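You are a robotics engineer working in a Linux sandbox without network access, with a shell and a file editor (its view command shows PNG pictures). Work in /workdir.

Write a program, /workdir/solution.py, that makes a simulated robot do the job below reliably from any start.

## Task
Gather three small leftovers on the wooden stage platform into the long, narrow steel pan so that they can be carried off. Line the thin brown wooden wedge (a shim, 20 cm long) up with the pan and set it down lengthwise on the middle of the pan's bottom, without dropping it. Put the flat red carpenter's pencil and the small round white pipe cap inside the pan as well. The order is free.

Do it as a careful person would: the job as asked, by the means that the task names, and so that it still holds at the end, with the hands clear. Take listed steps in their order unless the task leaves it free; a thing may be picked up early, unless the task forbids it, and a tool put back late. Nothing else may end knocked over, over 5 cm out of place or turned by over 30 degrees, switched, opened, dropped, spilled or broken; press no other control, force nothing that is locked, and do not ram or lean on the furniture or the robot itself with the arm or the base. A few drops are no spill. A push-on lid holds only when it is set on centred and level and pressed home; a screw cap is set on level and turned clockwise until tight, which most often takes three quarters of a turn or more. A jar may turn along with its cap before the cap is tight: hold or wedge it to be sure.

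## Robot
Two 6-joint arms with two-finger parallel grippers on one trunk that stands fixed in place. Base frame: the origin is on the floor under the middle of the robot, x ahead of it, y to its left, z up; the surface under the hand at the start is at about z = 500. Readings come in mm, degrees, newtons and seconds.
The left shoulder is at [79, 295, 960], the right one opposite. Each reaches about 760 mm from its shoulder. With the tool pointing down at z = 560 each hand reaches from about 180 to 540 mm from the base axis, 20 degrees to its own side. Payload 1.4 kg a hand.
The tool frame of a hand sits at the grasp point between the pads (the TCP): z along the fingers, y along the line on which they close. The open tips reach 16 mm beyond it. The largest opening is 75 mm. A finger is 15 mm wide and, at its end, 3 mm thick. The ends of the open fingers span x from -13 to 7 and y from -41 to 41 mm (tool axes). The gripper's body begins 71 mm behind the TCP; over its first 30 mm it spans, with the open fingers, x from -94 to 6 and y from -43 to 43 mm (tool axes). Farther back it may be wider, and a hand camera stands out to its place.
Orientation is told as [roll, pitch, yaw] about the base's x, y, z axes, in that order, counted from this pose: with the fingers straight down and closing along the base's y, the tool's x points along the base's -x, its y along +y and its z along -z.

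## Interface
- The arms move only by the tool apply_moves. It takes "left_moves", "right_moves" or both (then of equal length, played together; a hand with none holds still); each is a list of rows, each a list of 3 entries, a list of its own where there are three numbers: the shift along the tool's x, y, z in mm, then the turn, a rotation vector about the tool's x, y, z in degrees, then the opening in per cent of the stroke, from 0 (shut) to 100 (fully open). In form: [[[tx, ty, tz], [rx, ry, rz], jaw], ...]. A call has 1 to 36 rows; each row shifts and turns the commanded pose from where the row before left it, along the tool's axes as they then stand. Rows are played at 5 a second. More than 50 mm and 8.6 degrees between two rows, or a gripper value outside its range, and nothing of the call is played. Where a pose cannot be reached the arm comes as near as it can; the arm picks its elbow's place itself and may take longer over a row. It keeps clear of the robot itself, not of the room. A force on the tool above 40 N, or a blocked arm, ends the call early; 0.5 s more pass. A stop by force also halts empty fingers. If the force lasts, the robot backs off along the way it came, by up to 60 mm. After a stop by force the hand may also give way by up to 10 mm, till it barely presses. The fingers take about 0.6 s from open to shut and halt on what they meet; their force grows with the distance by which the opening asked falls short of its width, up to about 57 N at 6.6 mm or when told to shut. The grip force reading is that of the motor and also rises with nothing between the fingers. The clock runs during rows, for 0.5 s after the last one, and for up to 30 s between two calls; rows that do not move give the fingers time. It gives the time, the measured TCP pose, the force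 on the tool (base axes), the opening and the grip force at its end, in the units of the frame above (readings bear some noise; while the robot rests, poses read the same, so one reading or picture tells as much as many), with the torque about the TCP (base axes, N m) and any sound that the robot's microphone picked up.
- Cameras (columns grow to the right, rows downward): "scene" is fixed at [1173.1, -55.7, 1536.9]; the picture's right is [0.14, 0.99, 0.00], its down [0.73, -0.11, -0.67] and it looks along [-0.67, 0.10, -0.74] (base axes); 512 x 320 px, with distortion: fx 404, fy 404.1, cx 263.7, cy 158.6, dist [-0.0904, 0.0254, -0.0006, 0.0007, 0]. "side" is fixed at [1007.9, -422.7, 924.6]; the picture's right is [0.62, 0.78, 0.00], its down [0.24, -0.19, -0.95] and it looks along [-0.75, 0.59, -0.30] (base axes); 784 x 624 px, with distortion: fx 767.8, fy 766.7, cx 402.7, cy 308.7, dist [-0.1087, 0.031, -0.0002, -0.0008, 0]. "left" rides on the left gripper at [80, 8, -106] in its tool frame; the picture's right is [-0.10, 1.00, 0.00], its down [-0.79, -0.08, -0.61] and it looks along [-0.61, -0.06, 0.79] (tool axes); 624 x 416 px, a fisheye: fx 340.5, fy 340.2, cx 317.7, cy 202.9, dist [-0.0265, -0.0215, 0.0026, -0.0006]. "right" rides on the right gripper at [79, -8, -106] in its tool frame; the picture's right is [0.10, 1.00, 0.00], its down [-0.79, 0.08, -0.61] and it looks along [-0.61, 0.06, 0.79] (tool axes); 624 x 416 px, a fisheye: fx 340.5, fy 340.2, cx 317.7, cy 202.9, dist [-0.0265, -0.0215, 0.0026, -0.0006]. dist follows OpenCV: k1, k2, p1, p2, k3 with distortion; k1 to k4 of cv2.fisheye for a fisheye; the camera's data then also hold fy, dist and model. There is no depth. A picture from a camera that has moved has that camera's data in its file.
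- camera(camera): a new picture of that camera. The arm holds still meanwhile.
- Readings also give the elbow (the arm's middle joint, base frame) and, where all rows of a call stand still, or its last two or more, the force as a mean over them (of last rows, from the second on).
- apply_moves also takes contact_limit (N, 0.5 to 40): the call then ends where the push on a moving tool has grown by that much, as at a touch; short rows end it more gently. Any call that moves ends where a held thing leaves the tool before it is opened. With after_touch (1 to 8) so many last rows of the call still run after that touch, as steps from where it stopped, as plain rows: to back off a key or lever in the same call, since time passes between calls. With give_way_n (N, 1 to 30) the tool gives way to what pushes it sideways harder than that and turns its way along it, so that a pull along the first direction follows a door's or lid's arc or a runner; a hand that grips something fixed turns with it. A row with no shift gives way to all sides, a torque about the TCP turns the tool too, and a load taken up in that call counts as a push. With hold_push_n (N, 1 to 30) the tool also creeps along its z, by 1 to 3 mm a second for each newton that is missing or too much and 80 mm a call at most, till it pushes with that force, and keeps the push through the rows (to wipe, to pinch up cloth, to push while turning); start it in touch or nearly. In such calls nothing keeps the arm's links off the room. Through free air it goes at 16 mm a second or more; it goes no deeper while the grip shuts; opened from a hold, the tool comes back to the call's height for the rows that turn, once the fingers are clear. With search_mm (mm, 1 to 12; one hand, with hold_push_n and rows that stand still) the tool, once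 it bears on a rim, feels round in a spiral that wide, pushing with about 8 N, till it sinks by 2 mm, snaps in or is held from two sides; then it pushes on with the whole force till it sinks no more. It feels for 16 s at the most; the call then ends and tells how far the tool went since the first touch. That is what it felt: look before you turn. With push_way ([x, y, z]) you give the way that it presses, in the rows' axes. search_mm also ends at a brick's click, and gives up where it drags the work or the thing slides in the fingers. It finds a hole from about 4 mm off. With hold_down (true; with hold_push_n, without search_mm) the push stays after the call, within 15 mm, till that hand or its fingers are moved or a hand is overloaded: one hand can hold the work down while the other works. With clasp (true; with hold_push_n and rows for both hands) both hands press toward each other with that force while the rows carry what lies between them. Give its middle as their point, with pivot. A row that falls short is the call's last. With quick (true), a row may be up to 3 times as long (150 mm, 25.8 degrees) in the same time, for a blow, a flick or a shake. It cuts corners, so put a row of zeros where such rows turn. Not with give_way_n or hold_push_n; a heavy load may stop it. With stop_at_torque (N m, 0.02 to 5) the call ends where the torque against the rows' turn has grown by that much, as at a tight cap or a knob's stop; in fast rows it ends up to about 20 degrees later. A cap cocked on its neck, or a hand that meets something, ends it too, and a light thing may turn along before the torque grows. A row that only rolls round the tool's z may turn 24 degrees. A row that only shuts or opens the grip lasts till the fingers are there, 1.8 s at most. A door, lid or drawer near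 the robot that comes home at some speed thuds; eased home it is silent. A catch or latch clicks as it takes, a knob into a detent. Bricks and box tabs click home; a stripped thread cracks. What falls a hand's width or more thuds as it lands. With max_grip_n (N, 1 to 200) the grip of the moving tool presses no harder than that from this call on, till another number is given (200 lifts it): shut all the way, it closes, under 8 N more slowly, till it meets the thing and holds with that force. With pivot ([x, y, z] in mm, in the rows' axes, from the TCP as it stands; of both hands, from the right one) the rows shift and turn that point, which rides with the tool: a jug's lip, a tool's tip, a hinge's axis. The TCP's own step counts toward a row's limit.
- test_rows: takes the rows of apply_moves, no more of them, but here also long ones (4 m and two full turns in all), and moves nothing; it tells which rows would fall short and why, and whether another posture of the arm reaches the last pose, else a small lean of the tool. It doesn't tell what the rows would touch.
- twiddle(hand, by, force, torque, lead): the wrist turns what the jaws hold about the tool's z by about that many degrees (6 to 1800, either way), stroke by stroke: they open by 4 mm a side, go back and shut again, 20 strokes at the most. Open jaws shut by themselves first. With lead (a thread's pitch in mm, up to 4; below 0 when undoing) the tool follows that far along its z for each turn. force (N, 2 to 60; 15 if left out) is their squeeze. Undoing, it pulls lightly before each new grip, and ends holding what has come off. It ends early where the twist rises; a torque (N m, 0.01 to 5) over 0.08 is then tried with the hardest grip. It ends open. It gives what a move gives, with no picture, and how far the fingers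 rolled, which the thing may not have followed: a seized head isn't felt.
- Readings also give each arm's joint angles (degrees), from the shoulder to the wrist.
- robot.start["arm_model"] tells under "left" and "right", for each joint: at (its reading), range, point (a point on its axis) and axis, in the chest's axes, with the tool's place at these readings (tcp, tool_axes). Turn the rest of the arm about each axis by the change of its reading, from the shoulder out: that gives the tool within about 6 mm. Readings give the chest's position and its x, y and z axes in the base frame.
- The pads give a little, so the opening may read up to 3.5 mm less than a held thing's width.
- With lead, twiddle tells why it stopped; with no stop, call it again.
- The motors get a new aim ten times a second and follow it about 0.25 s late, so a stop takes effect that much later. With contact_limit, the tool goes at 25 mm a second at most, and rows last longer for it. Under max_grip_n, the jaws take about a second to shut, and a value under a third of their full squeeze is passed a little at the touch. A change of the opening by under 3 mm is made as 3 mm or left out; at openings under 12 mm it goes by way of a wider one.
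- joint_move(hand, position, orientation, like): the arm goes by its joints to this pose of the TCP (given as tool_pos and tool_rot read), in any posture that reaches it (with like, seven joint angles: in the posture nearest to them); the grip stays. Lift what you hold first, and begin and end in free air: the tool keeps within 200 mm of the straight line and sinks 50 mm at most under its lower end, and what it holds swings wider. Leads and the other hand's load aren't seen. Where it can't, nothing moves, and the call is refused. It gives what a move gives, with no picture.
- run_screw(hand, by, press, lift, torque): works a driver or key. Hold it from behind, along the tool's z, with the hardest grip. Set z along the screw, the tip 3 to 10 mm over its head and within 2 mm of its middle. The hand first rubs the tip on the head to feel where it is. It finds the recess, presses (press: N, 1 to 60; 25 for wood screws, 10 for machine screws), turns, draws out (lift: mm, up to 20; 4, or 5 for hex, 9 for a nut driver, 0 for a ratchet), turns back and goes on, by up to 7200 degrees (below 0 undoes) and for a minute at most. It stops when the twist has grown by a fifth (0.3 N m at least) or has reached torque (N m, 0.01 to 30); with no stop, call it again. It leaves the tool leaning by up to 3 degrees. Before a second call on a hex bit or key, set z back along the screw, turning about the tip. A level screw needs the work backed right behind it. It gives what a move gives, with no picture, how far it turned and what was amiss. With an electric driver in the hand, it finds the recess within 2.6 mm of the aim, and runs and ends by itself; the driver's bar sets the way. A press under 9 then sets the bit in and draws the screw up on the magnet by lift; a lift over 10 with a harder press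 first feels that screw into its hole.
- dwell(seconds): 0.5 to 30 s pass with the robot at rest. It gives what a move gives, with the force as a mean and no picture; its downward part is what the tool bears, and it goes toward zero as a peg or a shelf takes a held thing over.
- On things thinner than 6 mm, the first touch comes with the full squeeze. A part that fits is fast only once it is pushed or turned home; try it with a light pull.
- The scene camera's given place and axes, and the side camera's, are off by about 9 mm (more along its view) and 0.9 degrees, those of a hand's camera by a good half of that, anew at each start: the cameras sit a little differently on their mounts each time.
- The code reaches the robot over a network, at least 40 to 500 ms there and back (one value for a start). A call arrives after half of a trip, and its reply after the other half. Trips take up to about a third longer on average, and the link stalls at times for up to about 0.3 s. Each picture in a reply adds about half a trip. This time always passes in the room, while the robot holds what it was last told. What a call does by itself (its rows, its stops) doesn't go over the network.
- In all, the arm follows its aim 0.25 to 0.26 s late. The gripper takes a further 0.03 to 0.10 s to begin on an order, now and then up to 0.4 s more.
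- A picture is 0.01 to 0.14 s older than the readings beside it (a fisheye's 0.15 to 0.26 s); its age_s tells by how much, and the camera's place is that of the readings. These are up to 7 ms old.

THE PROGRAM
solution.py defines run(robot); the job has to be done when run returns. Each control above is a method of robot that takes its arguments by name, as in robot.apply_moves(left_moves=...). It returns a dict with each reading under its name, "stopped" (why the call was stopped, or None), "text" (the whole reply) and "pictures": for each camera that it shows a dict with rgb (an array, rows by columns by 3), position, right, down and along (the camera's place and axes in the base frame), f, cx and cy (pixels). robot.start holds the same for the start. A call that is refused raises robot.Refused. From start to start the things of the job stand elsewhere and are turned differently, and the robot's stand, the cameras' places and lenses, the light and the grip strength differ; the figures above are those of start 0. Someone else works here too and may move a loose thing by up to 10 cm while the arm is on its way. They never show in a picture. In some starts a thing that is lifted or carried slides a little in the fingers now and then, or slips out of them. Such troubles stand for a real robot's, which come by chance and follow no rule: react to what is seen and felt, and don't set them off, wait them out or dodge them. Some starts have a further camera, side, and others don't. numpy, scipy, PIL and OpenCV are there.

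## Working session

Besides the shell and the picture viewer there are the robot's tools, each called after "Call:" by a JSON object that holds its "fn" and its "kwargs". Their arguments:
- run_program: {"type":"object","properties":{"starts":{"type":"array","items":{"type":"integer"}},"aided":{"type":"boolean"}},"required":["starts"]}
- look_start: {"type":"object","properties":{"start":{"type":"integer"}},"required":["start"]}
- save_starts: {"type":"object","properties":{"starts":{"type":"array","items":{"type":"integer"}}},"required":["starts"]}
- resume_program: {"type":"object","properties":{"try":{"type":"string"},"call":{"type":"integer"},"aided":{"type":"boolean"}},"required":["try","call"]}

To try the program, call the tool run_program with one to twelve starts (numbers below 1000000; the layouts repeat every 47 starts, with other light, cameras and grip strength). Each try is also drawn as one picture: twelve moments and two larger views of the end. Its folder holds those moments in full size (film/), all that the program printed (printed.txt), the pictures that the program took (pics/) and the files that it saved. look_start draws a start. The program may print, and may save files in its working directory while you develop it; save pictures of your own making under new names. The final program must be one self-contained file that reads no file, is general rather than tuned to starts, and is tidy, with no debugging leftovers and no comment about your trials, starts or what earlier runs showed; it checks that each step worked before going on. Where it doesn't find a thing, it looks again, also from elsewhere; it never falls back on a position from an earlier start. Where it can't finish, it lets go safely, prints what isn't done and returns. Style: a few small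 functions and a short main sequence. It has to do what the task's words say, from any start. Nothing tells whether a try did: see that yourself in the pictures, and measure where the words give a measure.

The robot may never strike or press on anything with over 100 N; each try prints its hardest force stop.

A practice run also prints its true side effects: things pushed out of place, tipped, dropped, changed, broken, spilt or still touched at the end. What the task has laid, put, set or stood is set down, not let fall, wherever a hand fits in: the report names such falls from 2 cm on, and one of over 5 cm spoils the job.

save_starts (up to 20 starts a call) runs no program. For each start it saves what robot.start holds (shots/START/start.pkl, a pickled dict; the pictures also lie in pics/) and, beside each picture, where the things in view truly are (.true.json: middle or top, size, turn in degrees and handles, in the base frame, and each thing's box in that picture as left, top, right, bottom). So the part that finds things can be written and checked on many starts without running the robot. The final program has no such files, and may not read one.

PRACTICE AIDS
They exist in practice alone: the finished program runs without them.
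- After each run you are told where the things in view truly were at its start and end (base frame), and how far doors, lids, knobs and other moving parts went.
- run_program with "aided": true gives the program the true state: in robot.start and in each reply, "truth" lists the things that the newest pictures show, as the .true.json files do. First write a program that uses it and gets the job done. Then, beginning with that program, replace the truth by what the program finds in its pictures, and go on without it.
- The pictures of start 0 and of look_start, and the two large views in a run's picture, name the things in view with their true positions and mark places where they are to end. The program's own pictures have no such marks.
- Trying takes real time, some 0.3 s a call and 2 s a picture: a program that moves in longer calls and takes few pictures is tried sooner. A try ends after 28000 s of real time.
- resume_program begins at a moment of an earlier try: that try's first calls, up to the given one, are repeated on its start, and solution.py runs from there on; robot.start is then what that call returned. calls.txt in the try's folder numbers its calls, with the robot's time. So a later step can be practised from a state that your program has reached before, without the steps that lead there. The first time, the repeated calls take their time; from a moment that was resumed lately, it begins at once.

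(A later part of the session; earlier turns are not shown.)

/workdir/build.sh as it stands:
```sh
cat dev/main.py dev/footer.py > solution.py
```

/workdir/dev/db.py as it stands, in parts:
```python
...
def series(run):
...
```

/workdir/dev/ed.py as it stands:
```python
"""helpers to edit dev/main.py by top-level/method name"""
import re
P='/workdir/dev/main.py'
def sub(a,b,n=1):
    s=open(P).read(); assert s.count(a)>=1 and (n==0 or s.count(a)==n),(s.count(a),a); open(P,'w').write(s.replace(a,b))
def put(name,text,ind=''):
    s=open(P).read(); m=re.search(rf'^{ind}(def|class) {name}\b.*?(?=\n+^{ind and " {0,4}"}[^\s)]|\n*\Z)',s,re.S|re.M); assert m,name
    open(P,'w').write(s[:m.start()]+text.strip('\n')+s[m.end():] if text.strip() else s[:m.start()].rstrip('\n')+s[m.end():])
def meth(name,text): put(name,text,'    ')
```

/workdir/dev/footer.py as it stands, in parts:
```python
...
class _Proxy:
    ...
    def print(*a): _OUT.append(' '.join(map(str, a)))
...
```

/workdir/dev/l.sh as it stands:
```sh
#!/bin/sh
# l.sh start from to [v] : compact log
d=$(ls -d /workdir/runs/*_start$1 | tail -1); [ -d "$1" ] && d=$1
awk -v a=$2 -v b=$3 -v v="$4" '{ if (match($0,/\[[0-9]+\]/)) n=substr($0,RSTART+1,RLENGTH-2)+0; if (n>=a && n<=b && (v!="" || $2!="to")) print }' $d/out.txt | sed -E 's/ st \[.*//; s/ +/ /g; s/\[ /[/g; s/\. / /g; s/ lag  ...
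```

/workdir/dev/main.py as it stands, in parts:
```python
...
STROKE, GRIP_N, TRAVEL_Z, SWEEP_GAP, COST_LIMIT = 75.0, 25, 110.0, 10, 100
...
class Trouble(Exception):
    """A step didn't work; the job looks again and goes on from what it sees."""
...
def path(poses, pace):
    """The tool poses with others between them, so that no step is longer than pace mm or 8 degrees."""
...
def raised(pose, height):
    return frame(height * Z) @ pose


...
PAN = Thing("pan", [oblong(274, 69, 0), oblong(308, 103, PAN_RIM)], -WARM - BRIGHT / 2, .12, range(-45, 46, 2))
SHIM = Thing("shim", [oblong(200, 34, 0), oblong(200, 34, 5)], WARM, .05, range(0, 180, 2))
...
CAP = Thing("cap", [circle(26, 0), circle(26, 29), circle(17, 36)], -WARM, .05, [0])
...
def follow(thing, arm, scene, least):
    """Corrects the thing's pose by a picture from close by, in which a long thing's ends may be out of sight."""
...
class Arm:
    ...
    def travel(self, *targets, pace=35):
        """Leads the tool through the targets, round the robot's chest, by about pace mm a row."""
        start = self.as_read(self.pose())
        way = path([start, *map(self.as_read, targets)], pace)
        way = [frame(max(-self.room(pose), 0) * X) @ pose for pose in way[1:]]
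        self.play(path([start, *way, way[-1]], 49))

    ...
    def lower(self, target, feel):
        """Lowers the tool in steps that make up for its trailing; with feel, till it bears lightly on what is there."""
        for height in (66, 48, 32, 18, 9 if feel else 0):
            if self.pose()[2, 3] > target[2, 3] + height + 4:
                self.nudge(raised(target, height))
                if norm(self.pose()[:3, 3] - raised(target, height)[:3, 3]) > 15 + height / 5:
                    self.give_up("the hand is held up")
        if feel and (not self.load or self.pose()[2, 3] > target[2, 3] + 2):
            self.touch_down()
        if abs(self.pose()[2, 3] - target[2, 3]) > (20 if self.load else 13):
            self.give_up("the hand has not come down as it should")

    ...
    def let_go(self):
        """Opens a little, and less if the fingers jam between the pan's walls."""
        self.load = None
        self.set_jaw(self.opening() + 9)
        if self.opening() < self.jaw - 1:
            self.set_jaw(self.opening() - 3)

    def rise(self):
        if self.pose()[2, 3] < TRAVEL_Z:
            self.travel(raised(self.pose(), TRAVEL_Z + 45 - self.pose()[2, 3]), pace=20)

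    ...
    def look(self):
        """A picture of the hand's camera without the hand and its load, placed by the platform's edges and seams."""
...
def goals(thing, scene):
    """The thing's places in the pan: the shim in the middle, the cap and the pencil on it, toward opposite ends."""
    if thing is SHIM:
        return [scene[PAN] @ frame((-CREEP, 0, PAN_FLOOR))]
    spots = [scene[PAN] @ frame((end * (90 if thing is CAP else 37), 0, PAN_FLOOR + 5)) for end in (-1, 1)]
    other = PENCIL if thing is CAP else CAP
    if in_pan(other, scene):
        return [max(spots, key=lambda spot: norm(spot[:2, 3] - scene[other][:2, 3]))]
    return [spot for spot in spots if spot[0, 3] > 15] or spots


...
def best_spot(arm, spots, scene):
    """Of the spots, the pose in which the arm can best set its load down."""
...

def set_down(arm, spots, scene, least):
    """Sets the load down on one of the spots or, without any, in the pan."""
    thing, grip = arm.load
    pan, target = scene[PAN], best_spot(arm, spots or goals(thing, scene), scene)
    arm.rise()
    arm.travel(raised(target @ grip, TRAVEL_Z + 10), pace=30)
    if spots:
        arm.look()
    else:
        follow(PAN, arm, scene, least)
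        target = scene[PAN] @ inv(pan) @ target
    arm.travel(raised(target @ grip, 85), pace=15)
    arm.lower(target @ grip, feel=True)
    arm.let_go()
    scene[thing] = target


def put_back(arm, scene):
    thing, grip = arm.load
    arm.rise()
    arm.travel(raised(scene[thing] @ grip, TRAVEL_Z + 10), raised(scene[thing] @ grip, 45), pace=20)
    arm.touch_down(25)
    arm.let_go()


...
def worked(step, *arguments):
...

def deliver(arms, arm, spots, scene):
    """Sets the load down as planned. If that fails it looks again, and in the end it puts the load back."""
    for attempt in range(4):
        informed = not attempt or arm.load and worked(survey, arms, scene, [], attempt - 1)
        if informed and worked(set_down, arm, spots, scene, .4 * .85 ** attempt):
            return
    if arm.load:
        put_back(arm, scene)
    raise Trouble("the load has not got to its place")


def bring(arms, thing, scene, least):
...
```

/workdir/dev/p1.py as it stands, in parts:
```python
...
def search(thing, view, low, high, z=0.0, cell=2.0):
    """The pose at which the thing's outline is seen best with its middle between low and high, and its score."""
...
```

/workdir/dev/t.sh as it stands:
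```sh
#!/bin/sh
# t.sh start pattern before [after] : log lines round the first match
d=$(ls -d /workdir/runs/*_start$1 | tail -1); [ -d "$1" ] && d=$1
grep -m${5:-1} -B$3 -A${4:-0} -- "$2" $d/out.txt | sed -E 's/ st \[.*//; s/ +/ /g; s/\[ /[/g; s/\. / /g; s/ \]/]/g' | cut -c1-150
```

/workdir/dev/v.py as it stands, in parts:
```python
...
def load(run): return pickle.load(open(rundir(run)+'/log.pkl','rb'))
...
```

```bash
cd /workdir; cat > dev/e10.py <<'E'
"""shim's true offset after each stowing"""
import sys,glob,re
for d in sorted(sum((glob.glob(g) for g in sys.argv[1:]),[])):
    o=f'{d[6:8]}/{d[14:]:3s}'; cur=None
    for l in open(d+'/out.txt'):
        if l.startswith('PLAN') and l.strip().endswith('via []') and ' sto ' in l: cur=l.split()[1][:3]+l.split()[3][0].upper()+re.search(r"tool .([^]]*)",l)[1].split()[4].rstrip('.'); low=''
        m=re.search(r'low feel miss \[([^\]]*)\]',l)
        if m: low=m[1].split()
        m=re.search(r'jaw [1-9].* at \[([^\]]*)\]',l)
        if m: x=float(m[1].split()[0])
        m=re.search(r'shim seen \[([^\]]*)\].*true \[([^\]]*)\]',l)
        if m and cur and low: t=m[2].split(); o+=f' | {cur:7s} x{x:4.0f} m{float(low[0]):3.0f},{float(low[2]):2.0f} >{float(t[0]):4.0f}'; cur=None
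    print(o)
E
python dev/e10.py 'runs/022_*' 'runs/023_*'; sh dev/t.sh 16 "held up" 14 1 | cut -c1-130
```

```text
22/0   | shiL-20 x 167 m  8, 4 > -12 | shiL-10 x 189 m  4, 3 >  -7 | capL-15 x  86 m  1,-2 >  -7 | penL-15 x 218 m  4, 6 >  -8
22/1   | shiL-20 x 134 m  5, 3 >   9 | capR-35 x  83 m  9,-4 >   9 | penL-20 x 195 m  9, 5 >  15
22/16  | shiL-20 x  82 m -0,-2 >  32
22/2   | shiL-5  x 142 m  3, 4 > -21 | shiL-5  x 188 m  2, 4 >  -1 | capL-20 x 231 m -1, 4 >   0 | penL0   x 106 m  1, 4 >   0
22/24  | shiL-10 x 181 m  3, 3 >  -6 | capL-15 x  88 m -0,-3 >  -6 | penL-15 x 222 m  6, 5 > -12
22/3   | shiL-20 x 163 m  2, 3 >  -8 | capR-25 x  93 m  7,-1 >  -7 | penL-5  x 219 m  3, 6 >  -9
22/37  | shiL-10 x 114 m  2, 4 >  -5 | capL-15 x  39 m -0,-0 >  -5 | penL-20 x 178 m  6, 5 > -10
22/46  | shiL-5  x 101 m  0, 4 >  -4 | capL-20 x 187 m  1,-2 >  -2 | penL-10 x  82 m  1, 5 >  -2
22/5   | shiL-10 x 124 m -0, 3 >  -3 | capL-15 x 214 m -1,-6 >  -2 | penL0   x  92 m -0, 5 >  -2
22/6   | shiL-20 x 119 m  3, 3 >  10 | capL-20 x 222 m  0,-4 >   5 | penL0   x  93 m  2,17 >   5
22/7   | shiL-15 x 167 m  4, 1 > -13 | shiL-10 x 146 m  5, 2 > -10 | capL-15 x  92 m -2,-2 > -10 | penL-20 x 204 m  9, 4 > -16
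22/8   | shiL-20 x 166 m  6, 5 >  -8 | capL-15 x  90 m -1,-1 >  -8 | penL-20 x 203 m  5, 5 > -11
23/10  | shiL-5  x 113 m  2, 4 >  -1 | capR-35 x  31 m 11, 5 >  -0 | penL-20 x 168 m  6, 3 >  -0
23/11  | shiL-10 x 159 m  2, 2 >  -4 | capL-15 x  90 m -2,-3 >  -3 | penL-20 x 209 m 10, 5 > -11
23/12  | shiL-10 x 144 m  0, 3 >   2 | capR-35 x  70 m 11, 2 >   5 | penL-20 x 194 m  2, 2 >   4
23/13  | shiL-10 x 104 m  2, 3 >  -4 | capR-25 x  29 m  6, 1 > -12 | penL-20 x 132 m  0, 2 > -11
23/14  | shiL-5  x 171 m -0, 3 >   3 | capL-15 x 276 m -1, 4 >  20 | penL-20 x 148 m  3, 4 >  18
23/15  | shiL-5  x  92 m  1, 3 >  -1 | capL-15 x 186 m -1, 2 >  -1 | penL5   x  62 m  1, 2 >  -1
23/16  | shiL-20 x  74 m  1, 0 >   0 | capR-20 x  25 m  6,-1 >   0 | penL-10 x 156 m  3, 5 >  -4
23/17  | shiL-20 x 117 m  5, 3 >   5 | capL-15 x  61 m -1,-3 >   5 | penL-20 x 201 m  6, 7 >   9
23/18  | shiL-5  x 164 m  5, 1 >   5 | capL-15 x  73 m  1,-2 >   5 | penL-20 x 192 m 10, 4 >  -3
23/19  | shiL-5  x 144 m  0, 2 >   3 | capL-20 x 236 m -1,-4 >   4 | penL0   x 115 m  0, 2 >   4
23/2   | shiL-5  x 134 m  3, 5 >   8 | capL-15 x 232 m -0, 6 >   8 | penL0   x 103 m  1,17 >   7
23/9   | shiL-10 x 108 m  4, 5 > -36 | shiL-5  x 218 m  2, 4 >   2 | capR-30 x  91 m  9, 5 >   2 | penL-15 x 224 m  1, 3 >   2
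PLAN cap sto right tool [331.7 244.8 26.1 0 -55 30] grip [-21.6 0 26.1] via [array([100., 80., 0.])]
 [77] to [214.7 177.3 136.1 0 -55 30] miss [1.8 -1 4.6 -0.4 -0.2 0.1] F [-2.3, -1.2, 4.1]
[78] look right at [212.8 175.2 135.1 0.1 -54.4 29.8]
 [78] follow cap d [2.3 -0.2] -0.0 sc 0.62 err [0.1 -1.7] 0.0 tz 18
 [79] to [333.7 245.9 106.1 -0 -55 30] miss [0.5 0.2 2.6 -0.3 -0.8 0.9] F [-3.9, -2.8, 4.1]
 [80] to [333.7 245.9 98.1 -0 -55 30] miss [-0.1 2.1 0.3 -0.1 -0.2 0.2] F [-5.7, -3.2, 6.1]
 [81] to [333.7 245.9 84.1 -0 -55 30] miss [-0.3 1.5 0.8 0.1 0.1 -0.2] F [-9.6, -4.9, 7.2]
 [82] to [333.7 245.9 66.1 -0 -55 30] miss [1.5 1.1 -0.2 0.1 -0.1 -0.2] F [-6.0, -2.9, 5.1]
 [82] low miss [1.8 0.2 -0.2] [0.1 -0.1 0.1] F [-6.0, -2.9, 5.1]
[83] look right at [334 247.8 64.5 0.5 -54.9 29.7]
 [83] follow cap d [1.3 1.9] 0.0 sc 0.43 err [2.2 -2.6] 0.0 tz 18
 [84] to [333.9 248.2 58.1 0 -55 30] miss [0.9 0 0.2 0.5 -0 -0.3] F [-7.4, -2.9, 6.5]
 [85] to [333.9 248.2 44.1 0 -55 30] miss [-0.7 0.4 -1.6 -0.3 0.2 -0] F [-7.2, -4.1, 6.3]
 [86] to [333.9 248.2 26.1 0 -55 30] miss [24.2 12.5 40 -0.9 -3.6 0.7] F [-15.8, -7.1, 17.8]
bring: the hand is held up
 [87] to [358.1 260.7 155 -0.9 -58.6 30.7] miss [-22.8 -10.6 -52.3 0.9 5.2 -0.7] F [8.7, 3.7, -6.1]
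```

```bash
cd /workdir; python - <<'E'
import pickle,sys
sys.path[:0]=['dev','.']
st,c,LOG=pickle.load(open('runs/023_start16/log.pkl','rb'))
for e in LOG:
    if e[0]=='move' and e[1] in (82,84,85,86,87,88): print(e[1],e[3]['text'].split('time_s')[0][:300],e[3]['right_joint angles'],e[3]['right_tool_pos'],e[3]['time_s'],[[round(x,1) for x in r[0]] for r in e[2]['right_moves']][:3])
E
grep "PLAN" runs/023_start16/out.txt | sed -E 's/ +/ /g' | cut -c1-140; sh dev/l.sh 14 40 68 v | grep -v find | tail -22; cat dev/db.py | head -30
```

```text
82  [24.7, 100.8, 0.0, 45.9, -23.4, 84.5, 0.1] [634.5, -18.1, 570.2] 166.1 [[5.2, -0.5, 3.5], [5.2, -0.5, 3.5], [5.2, -0.5, 3.5]]
84  [24.7, 102.8, 0.0, 43.1, -22.7, 84.5, 0.1] [635.0, -17.5, 563.8] 168.0 [[5.2, 0.3, 3.7], [0.0, -0.0, 0.0]]
85  [25.0, 107.3, 0.0, 37.1, -21.0, 85.3, 0.1] [634.3, -17.6, 549.1] 169.3 [[6.1, 0.2, 3.7], [6.1, 0.2, 3.7], [0.0, -0.0, 0.0]]
86  [25.0, 111.6, 0.0, 24.1, -16.1, 85.1, 0.0] [657.5, -5.9, 572.3] 170.8 [[4.4, -0.2, 3.3], [4.4, -0.2, 3.2], [4.4, -0.2, 3.2]]
87  [25.0, 92.1, 0.0, 53.7, -21.0, 85.1, 0.0] [636.4, -15.8, 608.1] 172.7 [[-15.5, 0.7, -8.5], [-15.5, 0.7, -8.5], [-15.5, 0.7, -8.5]]
88  [-9.1, 7.1, 0.0, 128.3, 41.9, 88.7, -6.3] [291.6, -338.1, 847.4] 176.1 [[4.8, -8.5, -43.0], [7.7, -10.4, -42.2], [10.5, -12.2, -41.1]]
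PLAN shim sto left tool [153.2 292.3 16.5 -0. -20. 2.3] grip [-42.7 0. 16.5] via []
PLAN none cap stowings
PLAN pencil swe right tool [ 54.8 88.4 15.7 0. 0. -30. ] grip [ 0. 0. 15.7] via [array([ 60., 200., 90.])]
PLAN cap sto right tool [331.7 244.8 26.1 0. -55. 30. ] grip [-21.6 0. 26.1] via [array([100., 80., 0.])]
PLAN none cap stowings
PLAN pencil swe right tool [ 51.9 151.6 13.9 -0. -50. 89. ] grip [-46.1 0. 13.9] via []
PLAN cap sto right tool [291.3 294.1 26.1 0. -55. 30. ] grip [-11.6 0. 26.1] via [array([ 60., 280., 0.])]
PLAN cap sto right tool [ 70.6 293.4 29.5 0. -20. 90. ] grip [-2.7 0. 29.5] via []
PLAN pencil sto right tool [101.4 129.5 15.7 0. 0. 58.2] grip [ 0. 0. 15.7] via [array([ 60., 240., 90.])]
PLAN pencil sto left tool [ 53.3 243.1 16.3 0. -10. -90.7] grip [-1.4 0. 16.3] via []
 [50] follow cap d [1.1 1.5] -0.0 sc 0.39 err [0.8 -3 ] 0.0 tz 18
 [51] to [221.8 253.3 61.5 0 -15 -0 ] miss [-0.8 -1.4 0.4 -0.3 0.2 -0 ] F [-4.6, 1.3, 3.3]
 [52] to [221.8 253.3 47.5 0 -15 -0 ] miss [1.5 -1.4 0.4 -0.3 -0.1 0.1] F [-6.2, 4.5, 5.4]
 [53] to [221.8 253.3 29.5 0 -15 -0 ] miss [0.4 -0.7 0.6 -0.1 -0.2 -0 ] F [-4.5, 1.4, 4.5]
 [53] low miss [0.4 -0.7 0.6] [0.1 -0.2 0 ] F [-4.5, 1.4, 4.5]
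 [54] jaw 0 -> 51.0 24.5N at [224.7 251.8 30.6 -0.3 -15.3 0.1] F [0.8, -2.1, 0.8]
 [55] to [224.7 251.8 155 -0.3 -15.3 0.1] miss [-4.4 3.3 -11.8 0.5 0.8 -0.1] F [5.9, -4.3, -5.2]
 [56] to [267.5 402.8 158.5 -0 -15 89.6] miss [5.3 -2 10.8 -1.1 0.3 -0.3] F [-3.4, 0.2, 1.1]
[57] look left at [274.1 400.9 169.8 -1.3 -14.5 89.5]
 [57] held cap true-est [-9.9 -2.6 -0.5] 0.0 {'tilt': 1, 'foot_top_z': [639.0, 677.0]}
 [57] follow pan d [-3 4.4] 1.1 sc 0.72 err [2.2 -6.9] 0.8 tz 39
 [58] to [264.5 409 123.5 0 -15 90.8] miss [-4.4 -0.2 -1 0.9 -0.1 -0.3] F [-4.5, 1.0, 2.0]
 [59] to [264.5 409 104.5 0 -15 90.8] miss [3.1 0.4 1.3 -0.4 0.1 0.2] F [-1.9, -1.0, 1.5]
 [60] to [264.5 409 86.5 0 -15 90.8] miss [-2.4 0.4 -0 0 0 0 ] F [-4.5, 1.2, 2.6]
 [61] to [264.5 409 70.5 0 -15 90.8] miss [3.2 0.4 0.3 -0.1 0 0.1] F [-4.9, -0.5, 3.2]
 [62] to [264.5 409 56.5 0 -15 90.8] miss [-1.1 1 0.9 0.5 -0 -0 ] F [-3.6, 0.9, 2.2]
 [63] to [264.5 409 47.5 0 -15 90.8] miss [2.5 -0.5 -0.7 -0.1 -0.2 0 ] F [-4.8, 0.6, 3.0]
 [64] low feel miss [-1.2 -6.6 4 ] [0.1 -0.2 -0 ] F [-9.5, 1.3, 7.9]
 [65] jaw 60.0 -> 60.2 0.0N at [276.4 407.2 42.5 -1.3 -15 91.1] F [-3.0, 0.2, 4.8]
 [66] to [276.4 407.2 155 -1.3 -15 91.1] miss [-8.6 2.8 -17.8 1.4 -0.2 -0.2] F [7.4, -1.9, -4.1]
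 [67] to [28.9 510.4 350.8 0 0 0 ] miss [1.5 -3.4 3.6 0.4 -0.2 0.6] F [2.1, -1.1, -2.6]
 [68] to [45 130 340 0 8 0.] miss [-2.5 4.5 5 0 -1 0.2] F [-3.9, -2.8, 0.9]
"""dead-band analysis: commanded joints vs readings"""
import sys,glob,types; sys.path[:0]=['dev','.']
from v import *
np.set_printoptions(precision=1,suppress=True,linewidth=200)
J=[0,1,3,4,5,6]
def fk(model,q,chest):
    turns=np.insert(q,2,0)-np.array(model['at']); P=frame(chest)
    for t,a,p in zip(turns,np.array(model['axis']),np.array(model['point'])): P=P@frame(p,t*a)@frame(-p)
    return P@frame(model['tcp'],Rotation.from_matrix(np.transpose(model['tool_axes'])).as_rotvec(degrees=True))
def tw(A,B): return np.r_[B[:3,3]-A[:3,3],Rotation.from_matrix(B[:3,:3]@A[:3,:3].T).as_rotvec(degrees=True)]
def jac(model,q,chest):
    P=fk(model,q,chest); return np.array([tw(P,fk(model,q+d*.01,chest))*100 for d in np.eye(6)]).T
def ik(model,T,q,chest):
    for _ in range(8):
        d=np.linalg.lstsq(jac(model,q,chest),tw(fk(model,q,chest),T),rcond=1e-4)[0]; q=q+d*min(1,15/abs(d).max())
        if abs(d).max()<.01: break
    return q
def series(run):
    st,c,LOG=load(run); out={'left':[],'right':[]}; S={}
    for s in out:
        q=np.array(st[s+'_joint angles'])[J]; S[s]=[fk(st['arm_model'][s],q,st['chest position']),q]
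    for e in LOG:
        if e[0]!='move': continue
        k,r=e[2],e[3]; s='left' if 'left_moves' in k else 'right'; M=st['arm_model'][s]; ch=r['chest position']; aim,qc=S[s]; q=np.array(r[s+'_joint angles'])[J]
        odd=bool(r['stopped'] or 'out of reach' in r['text'] or 'hold_push_n' in k); tr=[]
        if odd: aim,qc=fk(M,q,ch),q
        else:
            for t,w,_ in k[s+'_moves']:
                aim=aim@frame(t,w); qc=ik(M,aim,qc,ch); tr.append(qc)
        S[s]=[aim,qc]; out[s].append(dict(n=e[1],q=q,qc=qc,tr=tr,odd=odd,J=jac(M,q,ch),F=r[s+'_force'],T=r[s+'_ft_torque'],jaw=r[s+'_opening']))
```

```bash
cd /workdir; cat > /tmp/j.py <<'E'
import sys,glob; sys.path[:0]=['dev','.']
sys.argv=sys.argv[:1]
src=open('dev/db.py').read().split("if __name__")[0]; exec(src)
from multiprocessing import Pool
def one(r):
    st,c,LOG=load(r)
    if max(max(e[3]['left_joint angles'][1],e[3]['right_joint angles'][1]) for e in LOG if e[0]=='move')<107: return []
    return [(round(e['q'][1],1),round(e['qc'][1]-e['q'][1],1),round(e['q'][2]),round(e['qc'][2]-e['q'][2],1),s[0],r[6:8]+'/'+r[14:],e['n']) for s,L in series(r).items() for e in L if e['q'][1]>107 and not e['odd']]
with Pool(2) as p: R=sorted(sum(p.map(one,sorted(glob.glob('runs/01[2-68]_*')+glob.glob('runs/02[23]_*'))),[]))
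print('; '.join(' '.join(map(str,r)) for r in R[-45:]))
print(load('runs/023_start16')[0]['arm_model']['right']['range'])
E
export OMP_NUM_THREADS=1 OPENBLAS_NUM_THREADS=1; python /tmp/j.py 2>&1 | tail -5
```

```text
<string>:15: RuntimeWarning: divide by zero encountered in scalar divide
<string>:15: RuntimeWarning: divide by zero encountered in scalar divide
107.3 -0.5 37 -0.2 r 23/16 85; 107.3 -0.2 43 -0.3 r 23/16 148; 107.4 -1.3 38 2.4 r 15/25 125; 107.4 -0.5 37 1.4 r 16/16 112; 107.5 -0.4 42 0.1 r 23/16 149; 107.6 -0.7 37 1.6 r 16/16 113; 107.8 -0.4 35 0.2 l 23/18 119; 108.1 -0.5 36 0.6 l 18/33 68; 109.2 1.0 34 -1.3 r 14/16 67; 109.7 -0.9 18 -1.3 l 16/25 191; 109.7 17.4 32 -34.7 r 14/16 87; 110.1 3.1 16 -2.1 l 16/25 194; 110.5 2.7 16 -1.9 l 16/25 193; 110.6 -1.0 29 1.2 l 16/33 59; 110.9 16.9 20 -20.5 r 14/16 68; 111.6 2.9 24 0.4 r 23/16 86; 112.1 0.1 30 0.3 l 18/33 46; 112.2 0.0 30 0.1 l 18/33 45
[[-148.0, 173.0], [-88.0, 118.0], [0.0, 0.0], [2.0, 175.0], [-88.0, 88.0], [2.0, 178.0], [-118.0, 118.0]]
```

```bash
cd /workdir; grep -l "slipped\|STOP" runs/0[12]*/out.txt | tr '\n' ' '; echo; grep -H "held \(cap\|shim\)" runs/01[5-8]_*/out.txt runs/02[23]_*/out.txt | python -c "
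import sys,re
import numpy as np
R=[]
for l in sys.stdin:
    m=re.search(r'runs/(.*)/out.*\[(\d+)\] held (\w+) true-est \[(.*?)\] (\S+) .*tilt.: (\d+)',l); v=np.array(m[4].split(),float)
    if abs(v).max()>7.5 or abs(float(m[5]))>2.5 or int(m[6])>6: print(m[1],m[2],m[3],v,m[5],m[6])
    R.append(1)
print(len(R))"
```

```text
runs/010_start8/out.txt runs/016_start33/out.txt 
016_start26 25 shim [ 3.2 -7.8 -2.6] -1.4 0
016_start26 57 cap [-9.1 -4.7 -2.2] 0.0 1
016_start29 25 shim [-8.  -1.6 -1.9] -0.5 0
016_start29 89 cap [-9.3 -0.9  3. ] 0.0 1
016_start31 57 cap [-7.7 -3.5 -1. ] 0.0 1
016_start32 33 shim [40.1 -5.3 -1.6] 0.2 1
016_start33 62 shim [-10.3  -1.7  -2.2] -0.5 1
018_start38 74 cap [-8.   4.2  3.7] 0.0 1
018_start39 89 cap [-11.4  -1.2  -0.1] 0.0 1
018_start42 74 cap [-9.  -0.1  1. ] 0.0 2
018_start44 57 cap [-8.6  2.5  1.9] 0.0 1
022_start16 31 shim [ 8.5 -2.3 -2.6] 0.9 32
022_start16 33 shim [ 7.5  0.  -1.9] 0.4 30
022_start2 59 shim [22.8 16.  -1.6] -2.1 4
022_start2 132 cap [-9.1 -3.2  4.1] 0.0 2
022_start2 164 cap [11.4  0.2  0.4] 0.0 1
022_start5 106 cap [-11.6  -1.2   3.5] 0.0 1
022_start6 57 cap [-10.4  -3.1   2.5] 0.0 1
022_start6 89 cap [-10.9  -1.6   1.6] 0.0 2
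022_start7 58 shim [ 8.1 -4.8 -0.5] -0.6 1
022_start7 123 cap [-10.9  -5.    2. ] 0.0 1
023_start11 89 cap [-8.2 -2.8 -0.4] 0.0 1
023_start14 57 cap [-9.9 -2.6 -0.5] 0.0 1
023_start15 89 cap [-8.7 -1.9  1. ] 0.0 1
023_start16 152 cap [10.5 -7.  12.3] 0.0 1
023_start19 31 shim [ 3.8  1.5 -2.3] 1.9 14
023_start19 33 shim [ 3.  -5.3 -0.6] 2.1 14
023_start19 68 cap [-9.2 -3.5  0.7] 0.0 1
023_start19 100 cap [-11.6  -4.1   0.3] 0.0 1
144
```

```bash
cd /workdir; python - <<'E'
import sys; sys.path[:0]=['dev','.']
from ed import *
put('deliver','''
def deliver(arms, arm, spots, scene):
    """Sets the load down as planned. If that fails it looks again, and in the end it puts the load back."""
    for attempt in range(4):
        ready = arm.load and (not attempt or worked(survey, arms, scene, [], attempt - 1))
        if ready and worked(set_down, arm, spots, scene, .4 * .85 ** attempt):
            return
    if arm.load:
        put_back(arm, scene)
    raise Trouble("the load has not got to its place")
''')
put('set_down','''
def set_down(arm, spots, scene, least):
    """Sets the load down on one of the spots or, without any, in the pan. Nothing is pressed on the shim there."""
    thing, grip = arm.load
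    pan, target = scene[PAN], best_spot(arm, spots or goals(thing, scene), scene)
    arm.rise()
    arm.travel(raised(target @ grip, TRAVEL_Z + 10), pace=30)
    if spots:
        arm.look()
    else:
        follow(PAN, arm, scene, least)
        target = scene[PAN] @ inv(pan) @ target
    arm.travel(raised(target @ grip, 85), pace=15)
    on_shim = not spots and thing is not SHIM
    arm.lower(raised(target @ grip, 5 * on_shim), feel=not on_shim)
    arm.let_go()
    scene[thing] = target
''')
sub("(90 if thing is CAP else 37)","(88 if thing is CAP else 38)")
sub("(20 if self.load else 13)","(16 if self.load else 13)")
E
sh build.sh; sed -i "s/low feel miss/low (?:feel)? miss/" dev/e10.py
```

```text
(no output)
```

Call:
{"fn": "run_program", "kwargs": {"starts": [14,13,11,4,20,21,22,23,25,33,38,40], "aided": true}}

```text
start 14: the program ran to its end; ended at 192 s after 106 calls; force stops 0; side effects: none; picture: runs/024_start14/film.png
truly, at the start (base frame, mm): cedar shim middle [333.0, 59.0, 504.0], turned -48.0 degrees; mud pan top [430.0, 230.0, 504.0], turned 180.0 degrees; carpenter pencil middle [357.0, -110.0, 504.0], turned -37.0 degrees; mud pan middle [430.0, 230.0, 539.0], turned 180.0 degrees; pipe cap middle [475.0, 81.0, 518.0], turned 123.0 degrees; drink cup lid middle [350.0, 400.0, 663.0], turned 160.0 degrees; iced drink cup middle [350.0, 400.0, 580.0], turned 160.0 degrees
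truly, at the end (base frame, mm): cedar shim middle [428.0, 230.0, 508.0], turned -1.0 degrees; mud pan top [430.0, 230.0, 504.0], turned 180.0 degrees; carpenter pencil middle [415.0, 230.0, 513.0], turned 0.0 degrees; mud pan middle [430.0, 230.0, 539.0], turned 180.0 degrees; pipe cap middle [524.0, 226.0, 531.0], turned -148.0 degrees; drink cup lid middle [350.0, 400.0, 663.0], turned 160.0 degrees; iced drink cup middle [350.0, 400.0, 580.0], turned 160.0 degrees; nail box middle [360.0, 600.0, 535.0], turned -163.0 degrees
END calls 106 real 328 cpu 29 shim seen [-2.4 -1.8] 0.2 true [2. 0. 8.] -1.0

start 13: the program ran to its end; ended at 301 s after 139 calls; force stops 0; side effects: none; picture: runs/024_start13/film.png
truly, at the start (base frame, mm): cedar shim middle [421.0, 18.0, 504.0], turned -176.0 degrees; mud pan top [414.0, 168.0, 504.0], turned 19.0 degrees; carpenter pencil middle [408.0, -124.0, 504.0], turned 145.0 degrees; mud pan middle [414.0, 168.0, 539.0], turned 19.0 degrees; pipe cap middle [531.0, -99.0, 518.0], turned -54.0 degrees; drink cup lid middle [400.0, 350.0, 663.0], turned 160.0 degrees; iced drink cup middle [400.0, 350.0, 580.0], turned 160.0 degrees
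truly, at the end (base frame, mm): cedar shim middle [410.0, 168.0, 508.0], turned -162.0 degrees; mud pan top [414.0, 168.0, 504.0], turned 19.0 degrees; carpenter pencil middle [460.0, 186.0, 511.0], turned 18.0 degrees; mud pan middle [414.0, 168.0, 539.0], turned 19.0 degrees; pipe cap middle [329.0, 135.0, 531.0], turned 49.0 degrees; drink cup lid middle [400.0, 350.0, 663.0], turned 160.0 degrees; iced drink cup middle [400.0, 350.0, 580.0], turned 160.0 degrees; nail box middle [410.0, 550.0, 535.0], turned -163.0 degrees
END calls 139 real 478 cpu 37 shim seen [45.  -1.9] -3.3 true [-3.8  1.3  8. ] -1.0

start 11: the program ran to its end; ended at 350 s after 182 calls; force stops 0; side effects: none; picture: runs/024_start11/film.png
truly, at the start (base frame, mm): cedar shim middle [429.0, -10.0, 504.0], turned -101.0 degrees; mud pan top [530.0, 180.0, 504.0], turned 180.0 degrees; carpenter pencil middle [531.0, -19.0, 504.0], turned 88.0 degrees; mud pan middle [530.0, 180.0, 539.0], turned 180.0 degrees; pipe cap middle [582.0, -45.0, 518.0], turned 88.0 degrees; drink cup lid middle [450.0, 350.0, 663.0], turned 160.0 degrees; iced drink cup middle [450.0, 350.0, 580.0], turned 160.0 degrees; nail box middle [460.0, 550.0, 535.0], turned -163.0 degrees; baseboard offcut middle [730.0, 200.0, 506.0], turned 177.0 degrees
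truly, at the end (base frame, mm): cedar shim middle [530.0, 233.0, 508.0], turned -4.0 degrees; mud pan top [525.0, 235.0, 504.0], turned 178.0 degrees; carpenter pencil middle [556.0, 235.0, 514.0], turned 178.0 degrees; mud pan middle [525.0, 235.0, 539.0], turned 178.0 degrees; pipe cap middle [437.0, 238.0, 524.0], turned 176.0 degrees; drink cup lid middle [450.0, 350.0, 663.0], turned 160.0 degrees; iced drink cup middle [450.0, 350.0, 580.0], turned 160.0 degrees; nail box middle [460.0, 550.0, 535.0], turned -163.0 degrees
set_down: the pan is not where it was
END calls 182 real 570 cpu 46 shim seen [44.7 -5.7] -2.1 true [-5.1  1.8  8. ] -2.0

start 4: the program ran to its end; ended at 290 s after 156 calls; force stops 0; side effects: none; picture: runs/024_start4/film.png
truly, at the start (base frame, mm): cedar shim middle [445.0, 28.0, 504.0], turned -177.0 degrees; mud pan top [459.0, 155.0, 504.0], turned -10.0 degrees; carpenter pencil middle [383.0, -144.0, 504.0], turned 75.0 degrees; mud pan middle [459.0, 155.0, 539.0], turned -10.0 degrees; pipe cap middle [499.0, -85.0, 518.0], turned 90.0 degrees; drink cup lid middle [450.0, 350.0, 663.0], turned 160.0 degrees; iced drink cup middle [450.0, 350.0, 580.0], turned 160.0 degrees; baseboard offcut middle [730.0, 200.0, 506.0], turned 177.0 degrees
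truly, at the end (base frame, mm): cedar shim middle [461.0, 155.0, 508.0], turned 171.0 degrees; mud pan top [459.0, 155.0, 504.0], turned -10.0 degrees; carpenter pencil middle [510.0, 145.0, 512.0], turned -10.0 degrees; mud pan middle [459.0, 155.0, 539.0], turned -10.0 degrees; pipe cap middle [372.0, 171.0, 531.0], turned 166.0 degrees; drink cup lid middle [450.0, 350.0, 663.0], turned 160.0 degrees; iced drink cup middle [450.0, 350.0, 580.0], turned 160.0 degrees; nail box middle [460.0, 550.0, 535.0], turned -163.0 degrees
bring: the shim has been moved
END calls 156 real 477 cpu 43 shim seen [39.4 -1.8] -0.0 true [2.  0.3 8. ] 1.0

start 20: the program ran to its end; ended at 322 s after 156 calls; force stops 0; side effects: none; picture: runs/024_start20/film.png
truly, at the start (base frame, mm): cedar shim middle [455.0, -2.0, 504.0], turned -24.0 degrees; mud pan top [450.0, 148.0, 504.0], turned -172.0 degrees; carpenter pencil middle [411.0, -166.0, 504.0], turned -173.0 degrees; mud pan middle [450.0, 148.0, 539.0], turned -172.0 degrees; pipe cap middle [547.0, -199.0, 518.0], turned -81.0 degrees; drink cup lid middle [400.0, 300.0, 663.0], turned 160.0 degrees; iced drink cup middle [400.0, 300.0, 580.0], turned 160.0 degrees
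truly, at the end (base frame, mm): cedar shim middle [449.0, 149.0, 508.0], turned 8.0 degrees; mud pan top [449.0, 149.0, 504.0], turned -172.0 degrees; carpenter pencil middle [498.0, 157.0, 515.0], turned 7.0 degrees; mud pan middle [449.0, 149.0, 539.0], turned -172.0 degrees; pipe cap middle [362.0, 133.0, 524.0], turned 15.0 degrees; drink cup lid middle [400.0, 300.0, 663.0], turned 160.0 degrees; iced drink cup middle [400.0, 300.0, 580.0], turned 160.0 degrees; nail box middle [410.0, 500.0, 535.0], turned -163.0 degrees
bring: the shim is not where it was
END calls 156 real 513 cpu 42 shim seen [41.6 -3. ] -0.2 true [-0.  0.  8.] 0.0

start 21: the program ran to its end; ended at 286 s after 155 calls; force stops 0; side effects: none; picture: runs/024_start21/film.png
truly, at the start (base frame, mm): cedar shim middle [441.0, 30.0, 504.0], turned 13.0 degrees; mud pan top [515.0, 235.0, 504.0], turned 3.0 degrees; carpenter pencil middle [449.0, -115.0, 504.0], turned -50.0 degrees; mud pan middle [515.0, 235.0, 539.0], turned 3.0 degrees; pipe cap middle [629.0, 15.0, 518.0], turned 6.0 degrees; drink cup lid middle [450.0, 400.0, 663.0], turned 160.0 degrees; iced drink cup middle [450.0, 400.0, 580.0], turned 160.0 degrees
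truly, at the end (base frame, mm): cedar shim middle [516.0, 234.0, 508.0], turned 3.0 degrees; mud pan top [515.0, 235.0, 504.0], turned 3.0 degrees; carpenter pencil middle [570.0, 237.0, 515.0], turned 2.0 degrees; mud pan middle [515.0, 235.0, 539.0], turned 3.0 degrees; pipe cap middle [426.0, 231.0, 524.0], turned 29.0 degrees; drink cup lid middle [450.0, 400.0, 663.0], turned 160.0 degrees; iced drink cup middle [450.0, 400.0, 580.0], turned 160.0 degrees; nail box middle [460.0, 600.0, 535.0], turned -163.0 degrees
bring: the shim is not where it was
END calls 155 real 466 cpu 40 shim seen [43.6 -2. ] -0.4 true [ 0.9 -1.1  8. ] 0.0

start 22: the program ran to its end; ended at 398 s after 213 calls; force stops 0; side effects: none; picture: runs/024_start22/film.png
truly, at the start (base frame, mm): cedar shim middle [454.0, 40.0, 504.0], turned -129.0 degrees; mud pan top [476.0, 220.0, 504.0], turned 179.0 degrees; carpenter pencil middle [477.0, -160.0, 504.0], turned 167.0 degrees; mud pan middle [476.0, 220.0, 539.0], turned 179.0 degrees; pipe cap middle [667.0, -14.0, 518.0], turned 87.0 degrees; drink cup lid middle [450.0, 350.0, 663.0], turned 160.0 degrees; iced drink cup middle [450.0, 350.0, 580.0], turned 160.0 degrees
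truly, at the end (base frame, mm): cedar shim middle [479.0, 219.0, 508.0], turned -1.0 degrees; mud pan top [476.0, 220.0, 504.0], turned 179.0 degrees; carpenter pencil middle [530.0, 220.0, 515.0], turned -1.0 degrees; mud pan middle [476.0, 220.0, 539.0], turned 179.0 degrees; pipe cap middle [391.0, 227.0, 524.0], turned -78.0 degrees; drink cup lid middle [450.0, 350.0, 663.0], turned 160.0 degrees; iced drink cup middle [450.0, 350.0, 580.0], turned 160.0 degrees; nail box middle [460.0, 550.0, 535.0], turned -163.0 degrees
END calls 213 real 649 cpu 56 shim seen [44.4 -1.8] -0.1 true [-3.   0.9  8. ] 0.0

start 23: the program ran to its end; ended at 341 s after 189 calls; force stops 0; side effects: none; picture: runs/024_start23/film.png
truly, at the start (base frame, mm): cedar shim middle [422.0, 95.0, 504.0], turned -31.0 degrees; mud pan top [450.0, 252.0, 504.0], turned 6.0 degrees; carpenter pencil middle [461.0, -97.0, 504.0], turned 100.0 degrees; mud pan middle [450.0, 252.0, 539.0], turned 6.0 degrees; pipe cap middle [644.0, 61.0, 518.0], turned 83.0 degrees; drink cup lid middle [450.0, 400.0, 663.0], turned 160.0 degrees; iced drink cup middle [450.0, 400.0, 580.0], turned 160.0 degrees
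truly, at the end (base frame, mm): cedar shim middle [448.0, 253.0, 508.0], turned 5.0 degrees; mud pan top [450.0, 252.0, 504.0], turned 5.0 degrees; carpenter pencil middle [408.0, 254.0, 515.0], turned 2.0 degrees; mud pan middle [450.0, 252.0, 539.0], turned 5.0 degrees; pipe cap middle [522.0, 262.0, 530.0], turned -145.0 degrees; drink cup lid middle [450.0, 400.0, 663.0], turned 160.0 degrees; iced drink cup middle [450.0, 400.0, 580.0], turned 160.0 degrees
set_down: the hand is held up
END calls 189 real 557 cpu 44 shim seen [-49.3   0.5] -0.1 true [-1.9  1.2  8. ] 0.0

start 25: the program ran to its end; ended at 408 s after 221 calls; force stops 0; side effects: none; picture: runs/024_start25/film.png
truly, at the start (base frame, mm): cedar shim middle [477.0, 104.0, 504.0], turned 22.0 degrees; mud pan top [530.0, 230.0, 504.0], turned 180.0 degrees; carpenter pencil middle [487.0, -22.0, 504.0], turned 16.0 degrees; mud pan middle [530.0, 230.0, 539.0], turned 180.0 degrees; pipe cap middle [674.0, 66.0, 518.0], turned -118.0 degrees; drink cup lid middle [450.0, 400.0, 663.0], turned 160.0 degrees; iced drink cup middle [450.0, 400.0, 580.0], turned 160.0 degrees; nail box middle [460.0, 600.0, 535.0], turned -163.0 degrees
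truly, at the end (base frame, mm): cedar shim middle [535.0, 228.0, 508.0], turned 1.0 degrees; mud pan top [530.0, 230.0, 504.0], turned 180.0 degrees; carpenter pencil middle [561.0, 230.0, 514.0], turned -180.0 degrees; mud pan middle [530.0, 230.0, 539.0], turned 180.0 degrees; pipe cap middle [443.0, 230.0, 524.0], turned 28.0 degrees; drink cup lid middle [450.0, 400.0, 663.0], turned 160.0 degrees; iced drink cup middle [450.0, 400.0, 580.0], turned 160.0 degrees; nail box middle [460.0, 600.0, 535.0], turned -163.0 degrees
truly, parts that move: battery lamp battery latch turns from 0 (shut) to 50 (open) degrees: 0 at the start, 0 to 0 on the way, 0 at the end
bring: the shim is not where it was
END calls 221 real 638 cpu 57 shim seen [47.4 -0.3] 0.6 true [-5.  2.  8.] 1.0

start 33: the program ran to its end; ended at 651 s after 326 calls; force stops 0; side effects: none; picture: runs/024_start33/film.png
truly, at the start (base frame, mm): cedar shim middle [570.0, 1.0, 504.0], turned -78.0 degrees; mud pan top [530.0, 180.0, 504.0], turned 180.0 degrees; carpenter pencil middle [418.0, -59.0, 504.0], turned 163.0 degrees; mud pan middle [530.0, 180.0, 539.0], turned 180.0 degrees; pipe cap middle [674.0, 27.0, 518.0], turned -127.0 degrees; drink cup lid middle [450.0, 350.0, 663.0], turned 160.0 degrees; iced drink cup middle [450.0, 350.0, 580.0], turned 160.0 degrees
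truly, at the end (base frame, mm): cedar shim middle [532.0, 183.0, 508.0], turned 0.0 degrees; mud pan top [530.0, 183.0, 504.0], turned -179.0 degrees; carpenter pencil middle [585.0, 185.0, 515.0], turned 1.0 degrees; mud pan middle [530.0, 183.0, 539.0], turned -179.0 degrees; pipe cap middle [441.0, 184.0, 524.0], turned 3.0 degrees; drink cup lid middle [450.0, 350.0, 663.0], turned 160.0 degrees; iced drink cup middle [450.0, 350.0, 580.0], turned 160.0 degrees; nail box middle [460.0, 550.0, 535.0], turned -163.0 degrees
bring: the fingers missed the shim
drawn shim
END calls 326 real 992 cpu 85 shim seen [45.3 -0.4] 0.1 true [-2.  0.  8.] -1.0

start 38: the program ran to its end; ended at 389 s after 188 calls; force stops 0; side effects: none; picture: runs/024_start38/film.png
truly, at the start (base frame, mm): cedar shim middle [338.0, 56.0, 504.0], turned 97.0 degrees; mud pan top [357.0, 250.0, 504.0], turned 5.0 degrees; carpenter pencil middle [497.0, -117.0, 504.0], turned -153.0 degrees; mud pan middle [357.0, 250.0, 539.0], turned 5.0 degrees; pipe cap middle [580.0, 43.0, 518.0], turned 142.0 degrees; drink cup lid middle [350.0, 400.0, 663.0], turned 160.0 degrees; iced drink cup middle [350.0, 400.0, 580.0], turned 160.0 degrees; baseboard offcut middle [630.0, 250.0, 506.0], turned 177.0 degrees; nail box middle [360.0, 600.0, 535.0], turned -163.0 degrees; joint tape roll middle [650.0, 570.0, 526.0], turned -174.0 degrees; building cable middle [649.0, 552.0, 505.0]; lumber offcut middle [700.0, -80.0, 519.0], turned 163.0 degrees
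truly, at the end (base frame, mm): cedar shim middle [355.0, 250.0, 508.0], turned -174.0 degrees; mud pan top [357.0, 250.0, 504.0], turned 5.0 degrees; carpenter pencil middle [335.0, 246.0, 514.0], turned 4.0 degrees; mud pan middle [357.0, 250.0, 539.0], turned 5.0 degrees; pipe cap middle [444.0, 256.0, 524.0], turned -71.0 degrees; drink cup lid middle [350.0, 400.0, 663.0], turned 160.0 degrees; iced drink cup middle [350.0, 400.0, 580.0], turned 160.0 degrees; nail box middle [360.0, 600.0, 535.0], turned -163.0 degrees
truly, parts that move: battery lamp battery latch turns from 0 (shut) to 50 (open) degrees: 0 at the start, 0 to 0 on the way, 0 at the end
bring: the pencil is not where it was
END calls 188 real 617 cpu 51 shim seen [-37.7  -1.6] 0.9 true [-2.   0.2  8. ] 1.0

start 40: the program ran to its end; ended at 311 s after 171 calls; force stops 0; side effects: none; picture: runs/024_start40/film.png
truly, at the start (base frame, mm): cedar shim middle [396.0, 46.0, 504.0], turned -178.0 degrees; mud pan top [469.0, 172.0, 504.0], turned -5.0 degrees; carpenter pencil middle [379.0, -126.0, 504.0], turned 13.0 degrees; mud pan middle [469.0, 172.0, 539.0], turned -5.0 degrees; pipe cap middle [517.0, -24.0, 518.0], turned 64.0 degrees; drink cup lid middle [400.0, 400.0, 663.0], turned 160.0 degrees; iced drink cup middle [400.0, 400.0, 580.0], turned 160.0 degrees
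truly, at the end (base frame, mm): cedar shim middle [465.0, 173.0, 508.0], turned 175.0 degrees; mud pan top [469.0, 172.0, 504.0], turned -5.0 degrees; carpenter pencil middle [501.0, 173.0, 512.0], turned 175.0 degrees; mud pan middle [469.0, 172.0, 539.0], turned -5.0 degrees; pipe cap middle [382.0, 181.0, 530.0], turned 129.0 degrees; drink cup lid middle [400.0, 400.0, 663.0], turned 160.0 degrees; iced drink cup middle [400.0, 400.0, 580.0], turned 160.0 degrees; nail box middle [410.0, 600.0, 535.0], turned -163.0 degrees
END calls 171 real 507 cpu 43 shim seen [42.9  0.5] -1.0 true [-4.1  0.6  8. ] 0.0
```

```bash
cd /workdir; sh dev/t.sh 23 "held up" 12 1 | cut -c1-130; sh dev/t.sh 33 "fingers missed" 14 1 | cut -c1-130; python dev/e10.py 'runs/024_*'
```

```text
 [151] jaw 0 -> 13.0 24.9N at [49.7 157.8 20.5 -0 -14.4 -60] F [-3.3, 0.2, 7.4]
 [152] to [49.7 157.8 155 -0 -14.4 -60] miss [-3.7 5.2 -19.9 0 -0.2 -0] F [3.5, -2.0, -2.4]
 [153] to [56.9 421.1 145.5 0 -15 5.4] miss [-4.3 0.7 1.4 -0.1 0.5 -0.1] F [2.1, 0.5, -2.5]
[154] look left at [57.7 419.4 150.9 -1.1 -15.3 5.8]
 [154] held pencil true-est [15.2 -1.7 -4.3] -0.5 {'tilt': 1, 'foot_top_z': [630.0, 639.0]}
 [154] follow pan d [1.1 -0.8] -0.4 sc 0.70 err [1 2.] 0.0 tz 39
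 [155] to [58.1 420.6 110.5 0 -15 5] miss [3.9 -0.7 7.7 -0.5 -0.6 0.4] F [-3.1, 0.7, 2.4]
 [156] to [58.1 420.6 96.5 0 -15 5] miss [0.7 -0.3 -0 -0.2 -0.4 0.1] F [-1.1, 0.6, 2.0]
 [157] to [58.1 420.6 78.5 0 -15 5] miss [0.1 1.3 0.6 0.4 0 0] F [-2.2, 0.6, 2.7]
 [158] to [58.1 420.6 62.5 0 -15 5] miss [2.2 0.8 1.8 0.2 -0.4 0] F [-2.8, -0.1, 4.7]
 [159] to [58.1 420.6 48.5 0 -15 5] miss [3.4 -0.1 2.7 0.1 -0.9 0.1] F [-1.5, 0.0, 4.7]
 [160] to [58.1 420.6 30.5 0 -15 5] miss [3.7 0.1 16.1 0.2 0.1 -0] F [-7.6, 0.1, 19.7]
set_down: the hand is held up
 [161] to [61.8 420.8 155 0.2 -14.9 5] miss [-11.8 0.9 -27 0.1 1.4 -0.3] F [2.3, 0.2, -3.3]
 [12] follow shim d [6 -1.1] 0.3 sc 0.69 err [6.9 -2.4] 0.4 tz 4
 [13] to [211.7 216.8 95.2 -0 -40 -37.6] miss [-1.5 -1.4 3.8 -0.2 -0.5 -0.4] F [-2.9, 2.0, 3.0]
 [14] to [211.7 216.8 87.2 -0 -40 -37.6] miss [3 -3.6 2.2 -0.1 -0.5 -0.2] F [-4.9, 3.8, 3.4]
 [15] to [211.7 216.8 73.2 -0 -40 -37.6] miss [-2.2 1 -1.4 -0.2 0.6 0] F [-5.5, 2.4, 3.3]
 [16] to [211.7 216.8 55.2 -0 -40 -37.6] miss [4 -3 -0.1 0.4 -0.1 -0.1] F [-6.1, 4.0, 4.0]
 [16] low miss [5 0 -0.1] [-0.4 -0.1 0.1] F [-6.1, 4.0, 4.0]
[17] look left at [213.5 213.6 55 0.2 -39.9 -37.9]
 [17] follow shim d [4 -0.6] -0.3 sc 0.43 err [10.9 -3] 0.0 tz 4
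 [17] find shim [217.5 212.5] y102 sc 0.50 err [8.5 -1] 0.0 tz 4
 [18] to [211.2 216.8 47.2 0 -40 -38] miss [1.3 -0.9 1.6 0.1 -0.1 0.2] F [-1.4, 1.5, 2.5]
 [19] to [211.2 216.8 33.2 0 -40 -38] miss [-1.5 -0.4 -2.7 0.1 -0.1 0.1] F [-4.6, 2.9, 3.8]
 [20] to [211.2 216.8 24.2 0 -40 -38] miss [1 -1.6 1.1 0.3 -0.1 -0.3] F [-6.2, 3.9, 5.4]
 [21] low feel miss [7.7 -0.9 2.2] [0.1 -0.3 0.2] F [-7.5, 4.3, 7.5]
 [22] jaw 0 -> 0.0 3.5N at [224.4 204.7 23.1 -0.1 -42.8 -38.5] F [-3.0, 2.1, 4.9]
bring: the fingers missed the shim
 [23] jaw 9.0 -> 9.9 0.1N at [225 205.1 23.4 0.1 -42.8 -38.5] F [-0.2, 0.7, 3.7]
24/11  | shiL-10 x 158 m  3, 3 >  -5 | capL-20 x  84 m -1,-1 >  -5 | penL-20 x 210 m  2, 2 >  -5
24/13  | shiL-10 x 107 m  1, 3 >  -4 | capR-30 x  28 m -0, 0 >  -4 | penL0   x 146 m -0,-0 >  -4
24/14  | shiL-5  x 176 m -1, 3 >   2 | capL-15 x 263 m  1,-1 >   2 | penL-20 x 145 m  6, 3 >   2
24/20  | shiL-10 x 123 m  0, 3 >   1 | capR-30 x  57 m -0, 0 >   1 | penL-5  x 186 m -0, 3 >  -0
24/21  | shiL-10 x 162 m  4, 4 >   1 | capL-20 x  74 m  0, 1 >   1 | penL-20 x 165 m  1, 1 >   1
24/22  | shiL-5  x 122 m  4, 1 >  -2 | capL-20 x  36 m -0, 0 >  -2 | penL-10 x 171 m  4, 2 >  -3
24/23  | shiL-5  x  89 m  1, 2 >  -3 | capL-20 x 186 m  2,-0 >  -3 | penL-15 x  57 m -0,15 >  -2
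24/25  | shiL-10 x 157 m  4, 2 >  -5 | capL-15 x  92 m -1, 1 >  -5 | penL-20 x 194 m -2, 0 >  -5
24/33  | shiL-20 x 165 m  5, 4 > -12 | shiL-10 x 163 m  3, 2 >  -2 | capL-20 x  91 m  0,-0 >  -2 | penL-20 x 222 m  5, 2 >  -2
24/38  | shiL-5  x 102 m  2, 4 >  -2 | capL-20 x 192 m  0,-0 >  -2 | penL5   x  72 m  1, 0 >  -2
24/4   | shiL-20 x  69 m  2, 4 >   2 | capR-35 x  21 m  2, 0 >   2 | penL-10 x 149 m  1, 1 >   2
24/40  | shiL-5  x 163 m  1, 4 >  -3 | capL-20 x  79 m  1,-1 >  -4 | penL-15 x 204 m -1,-0 >  -4
```

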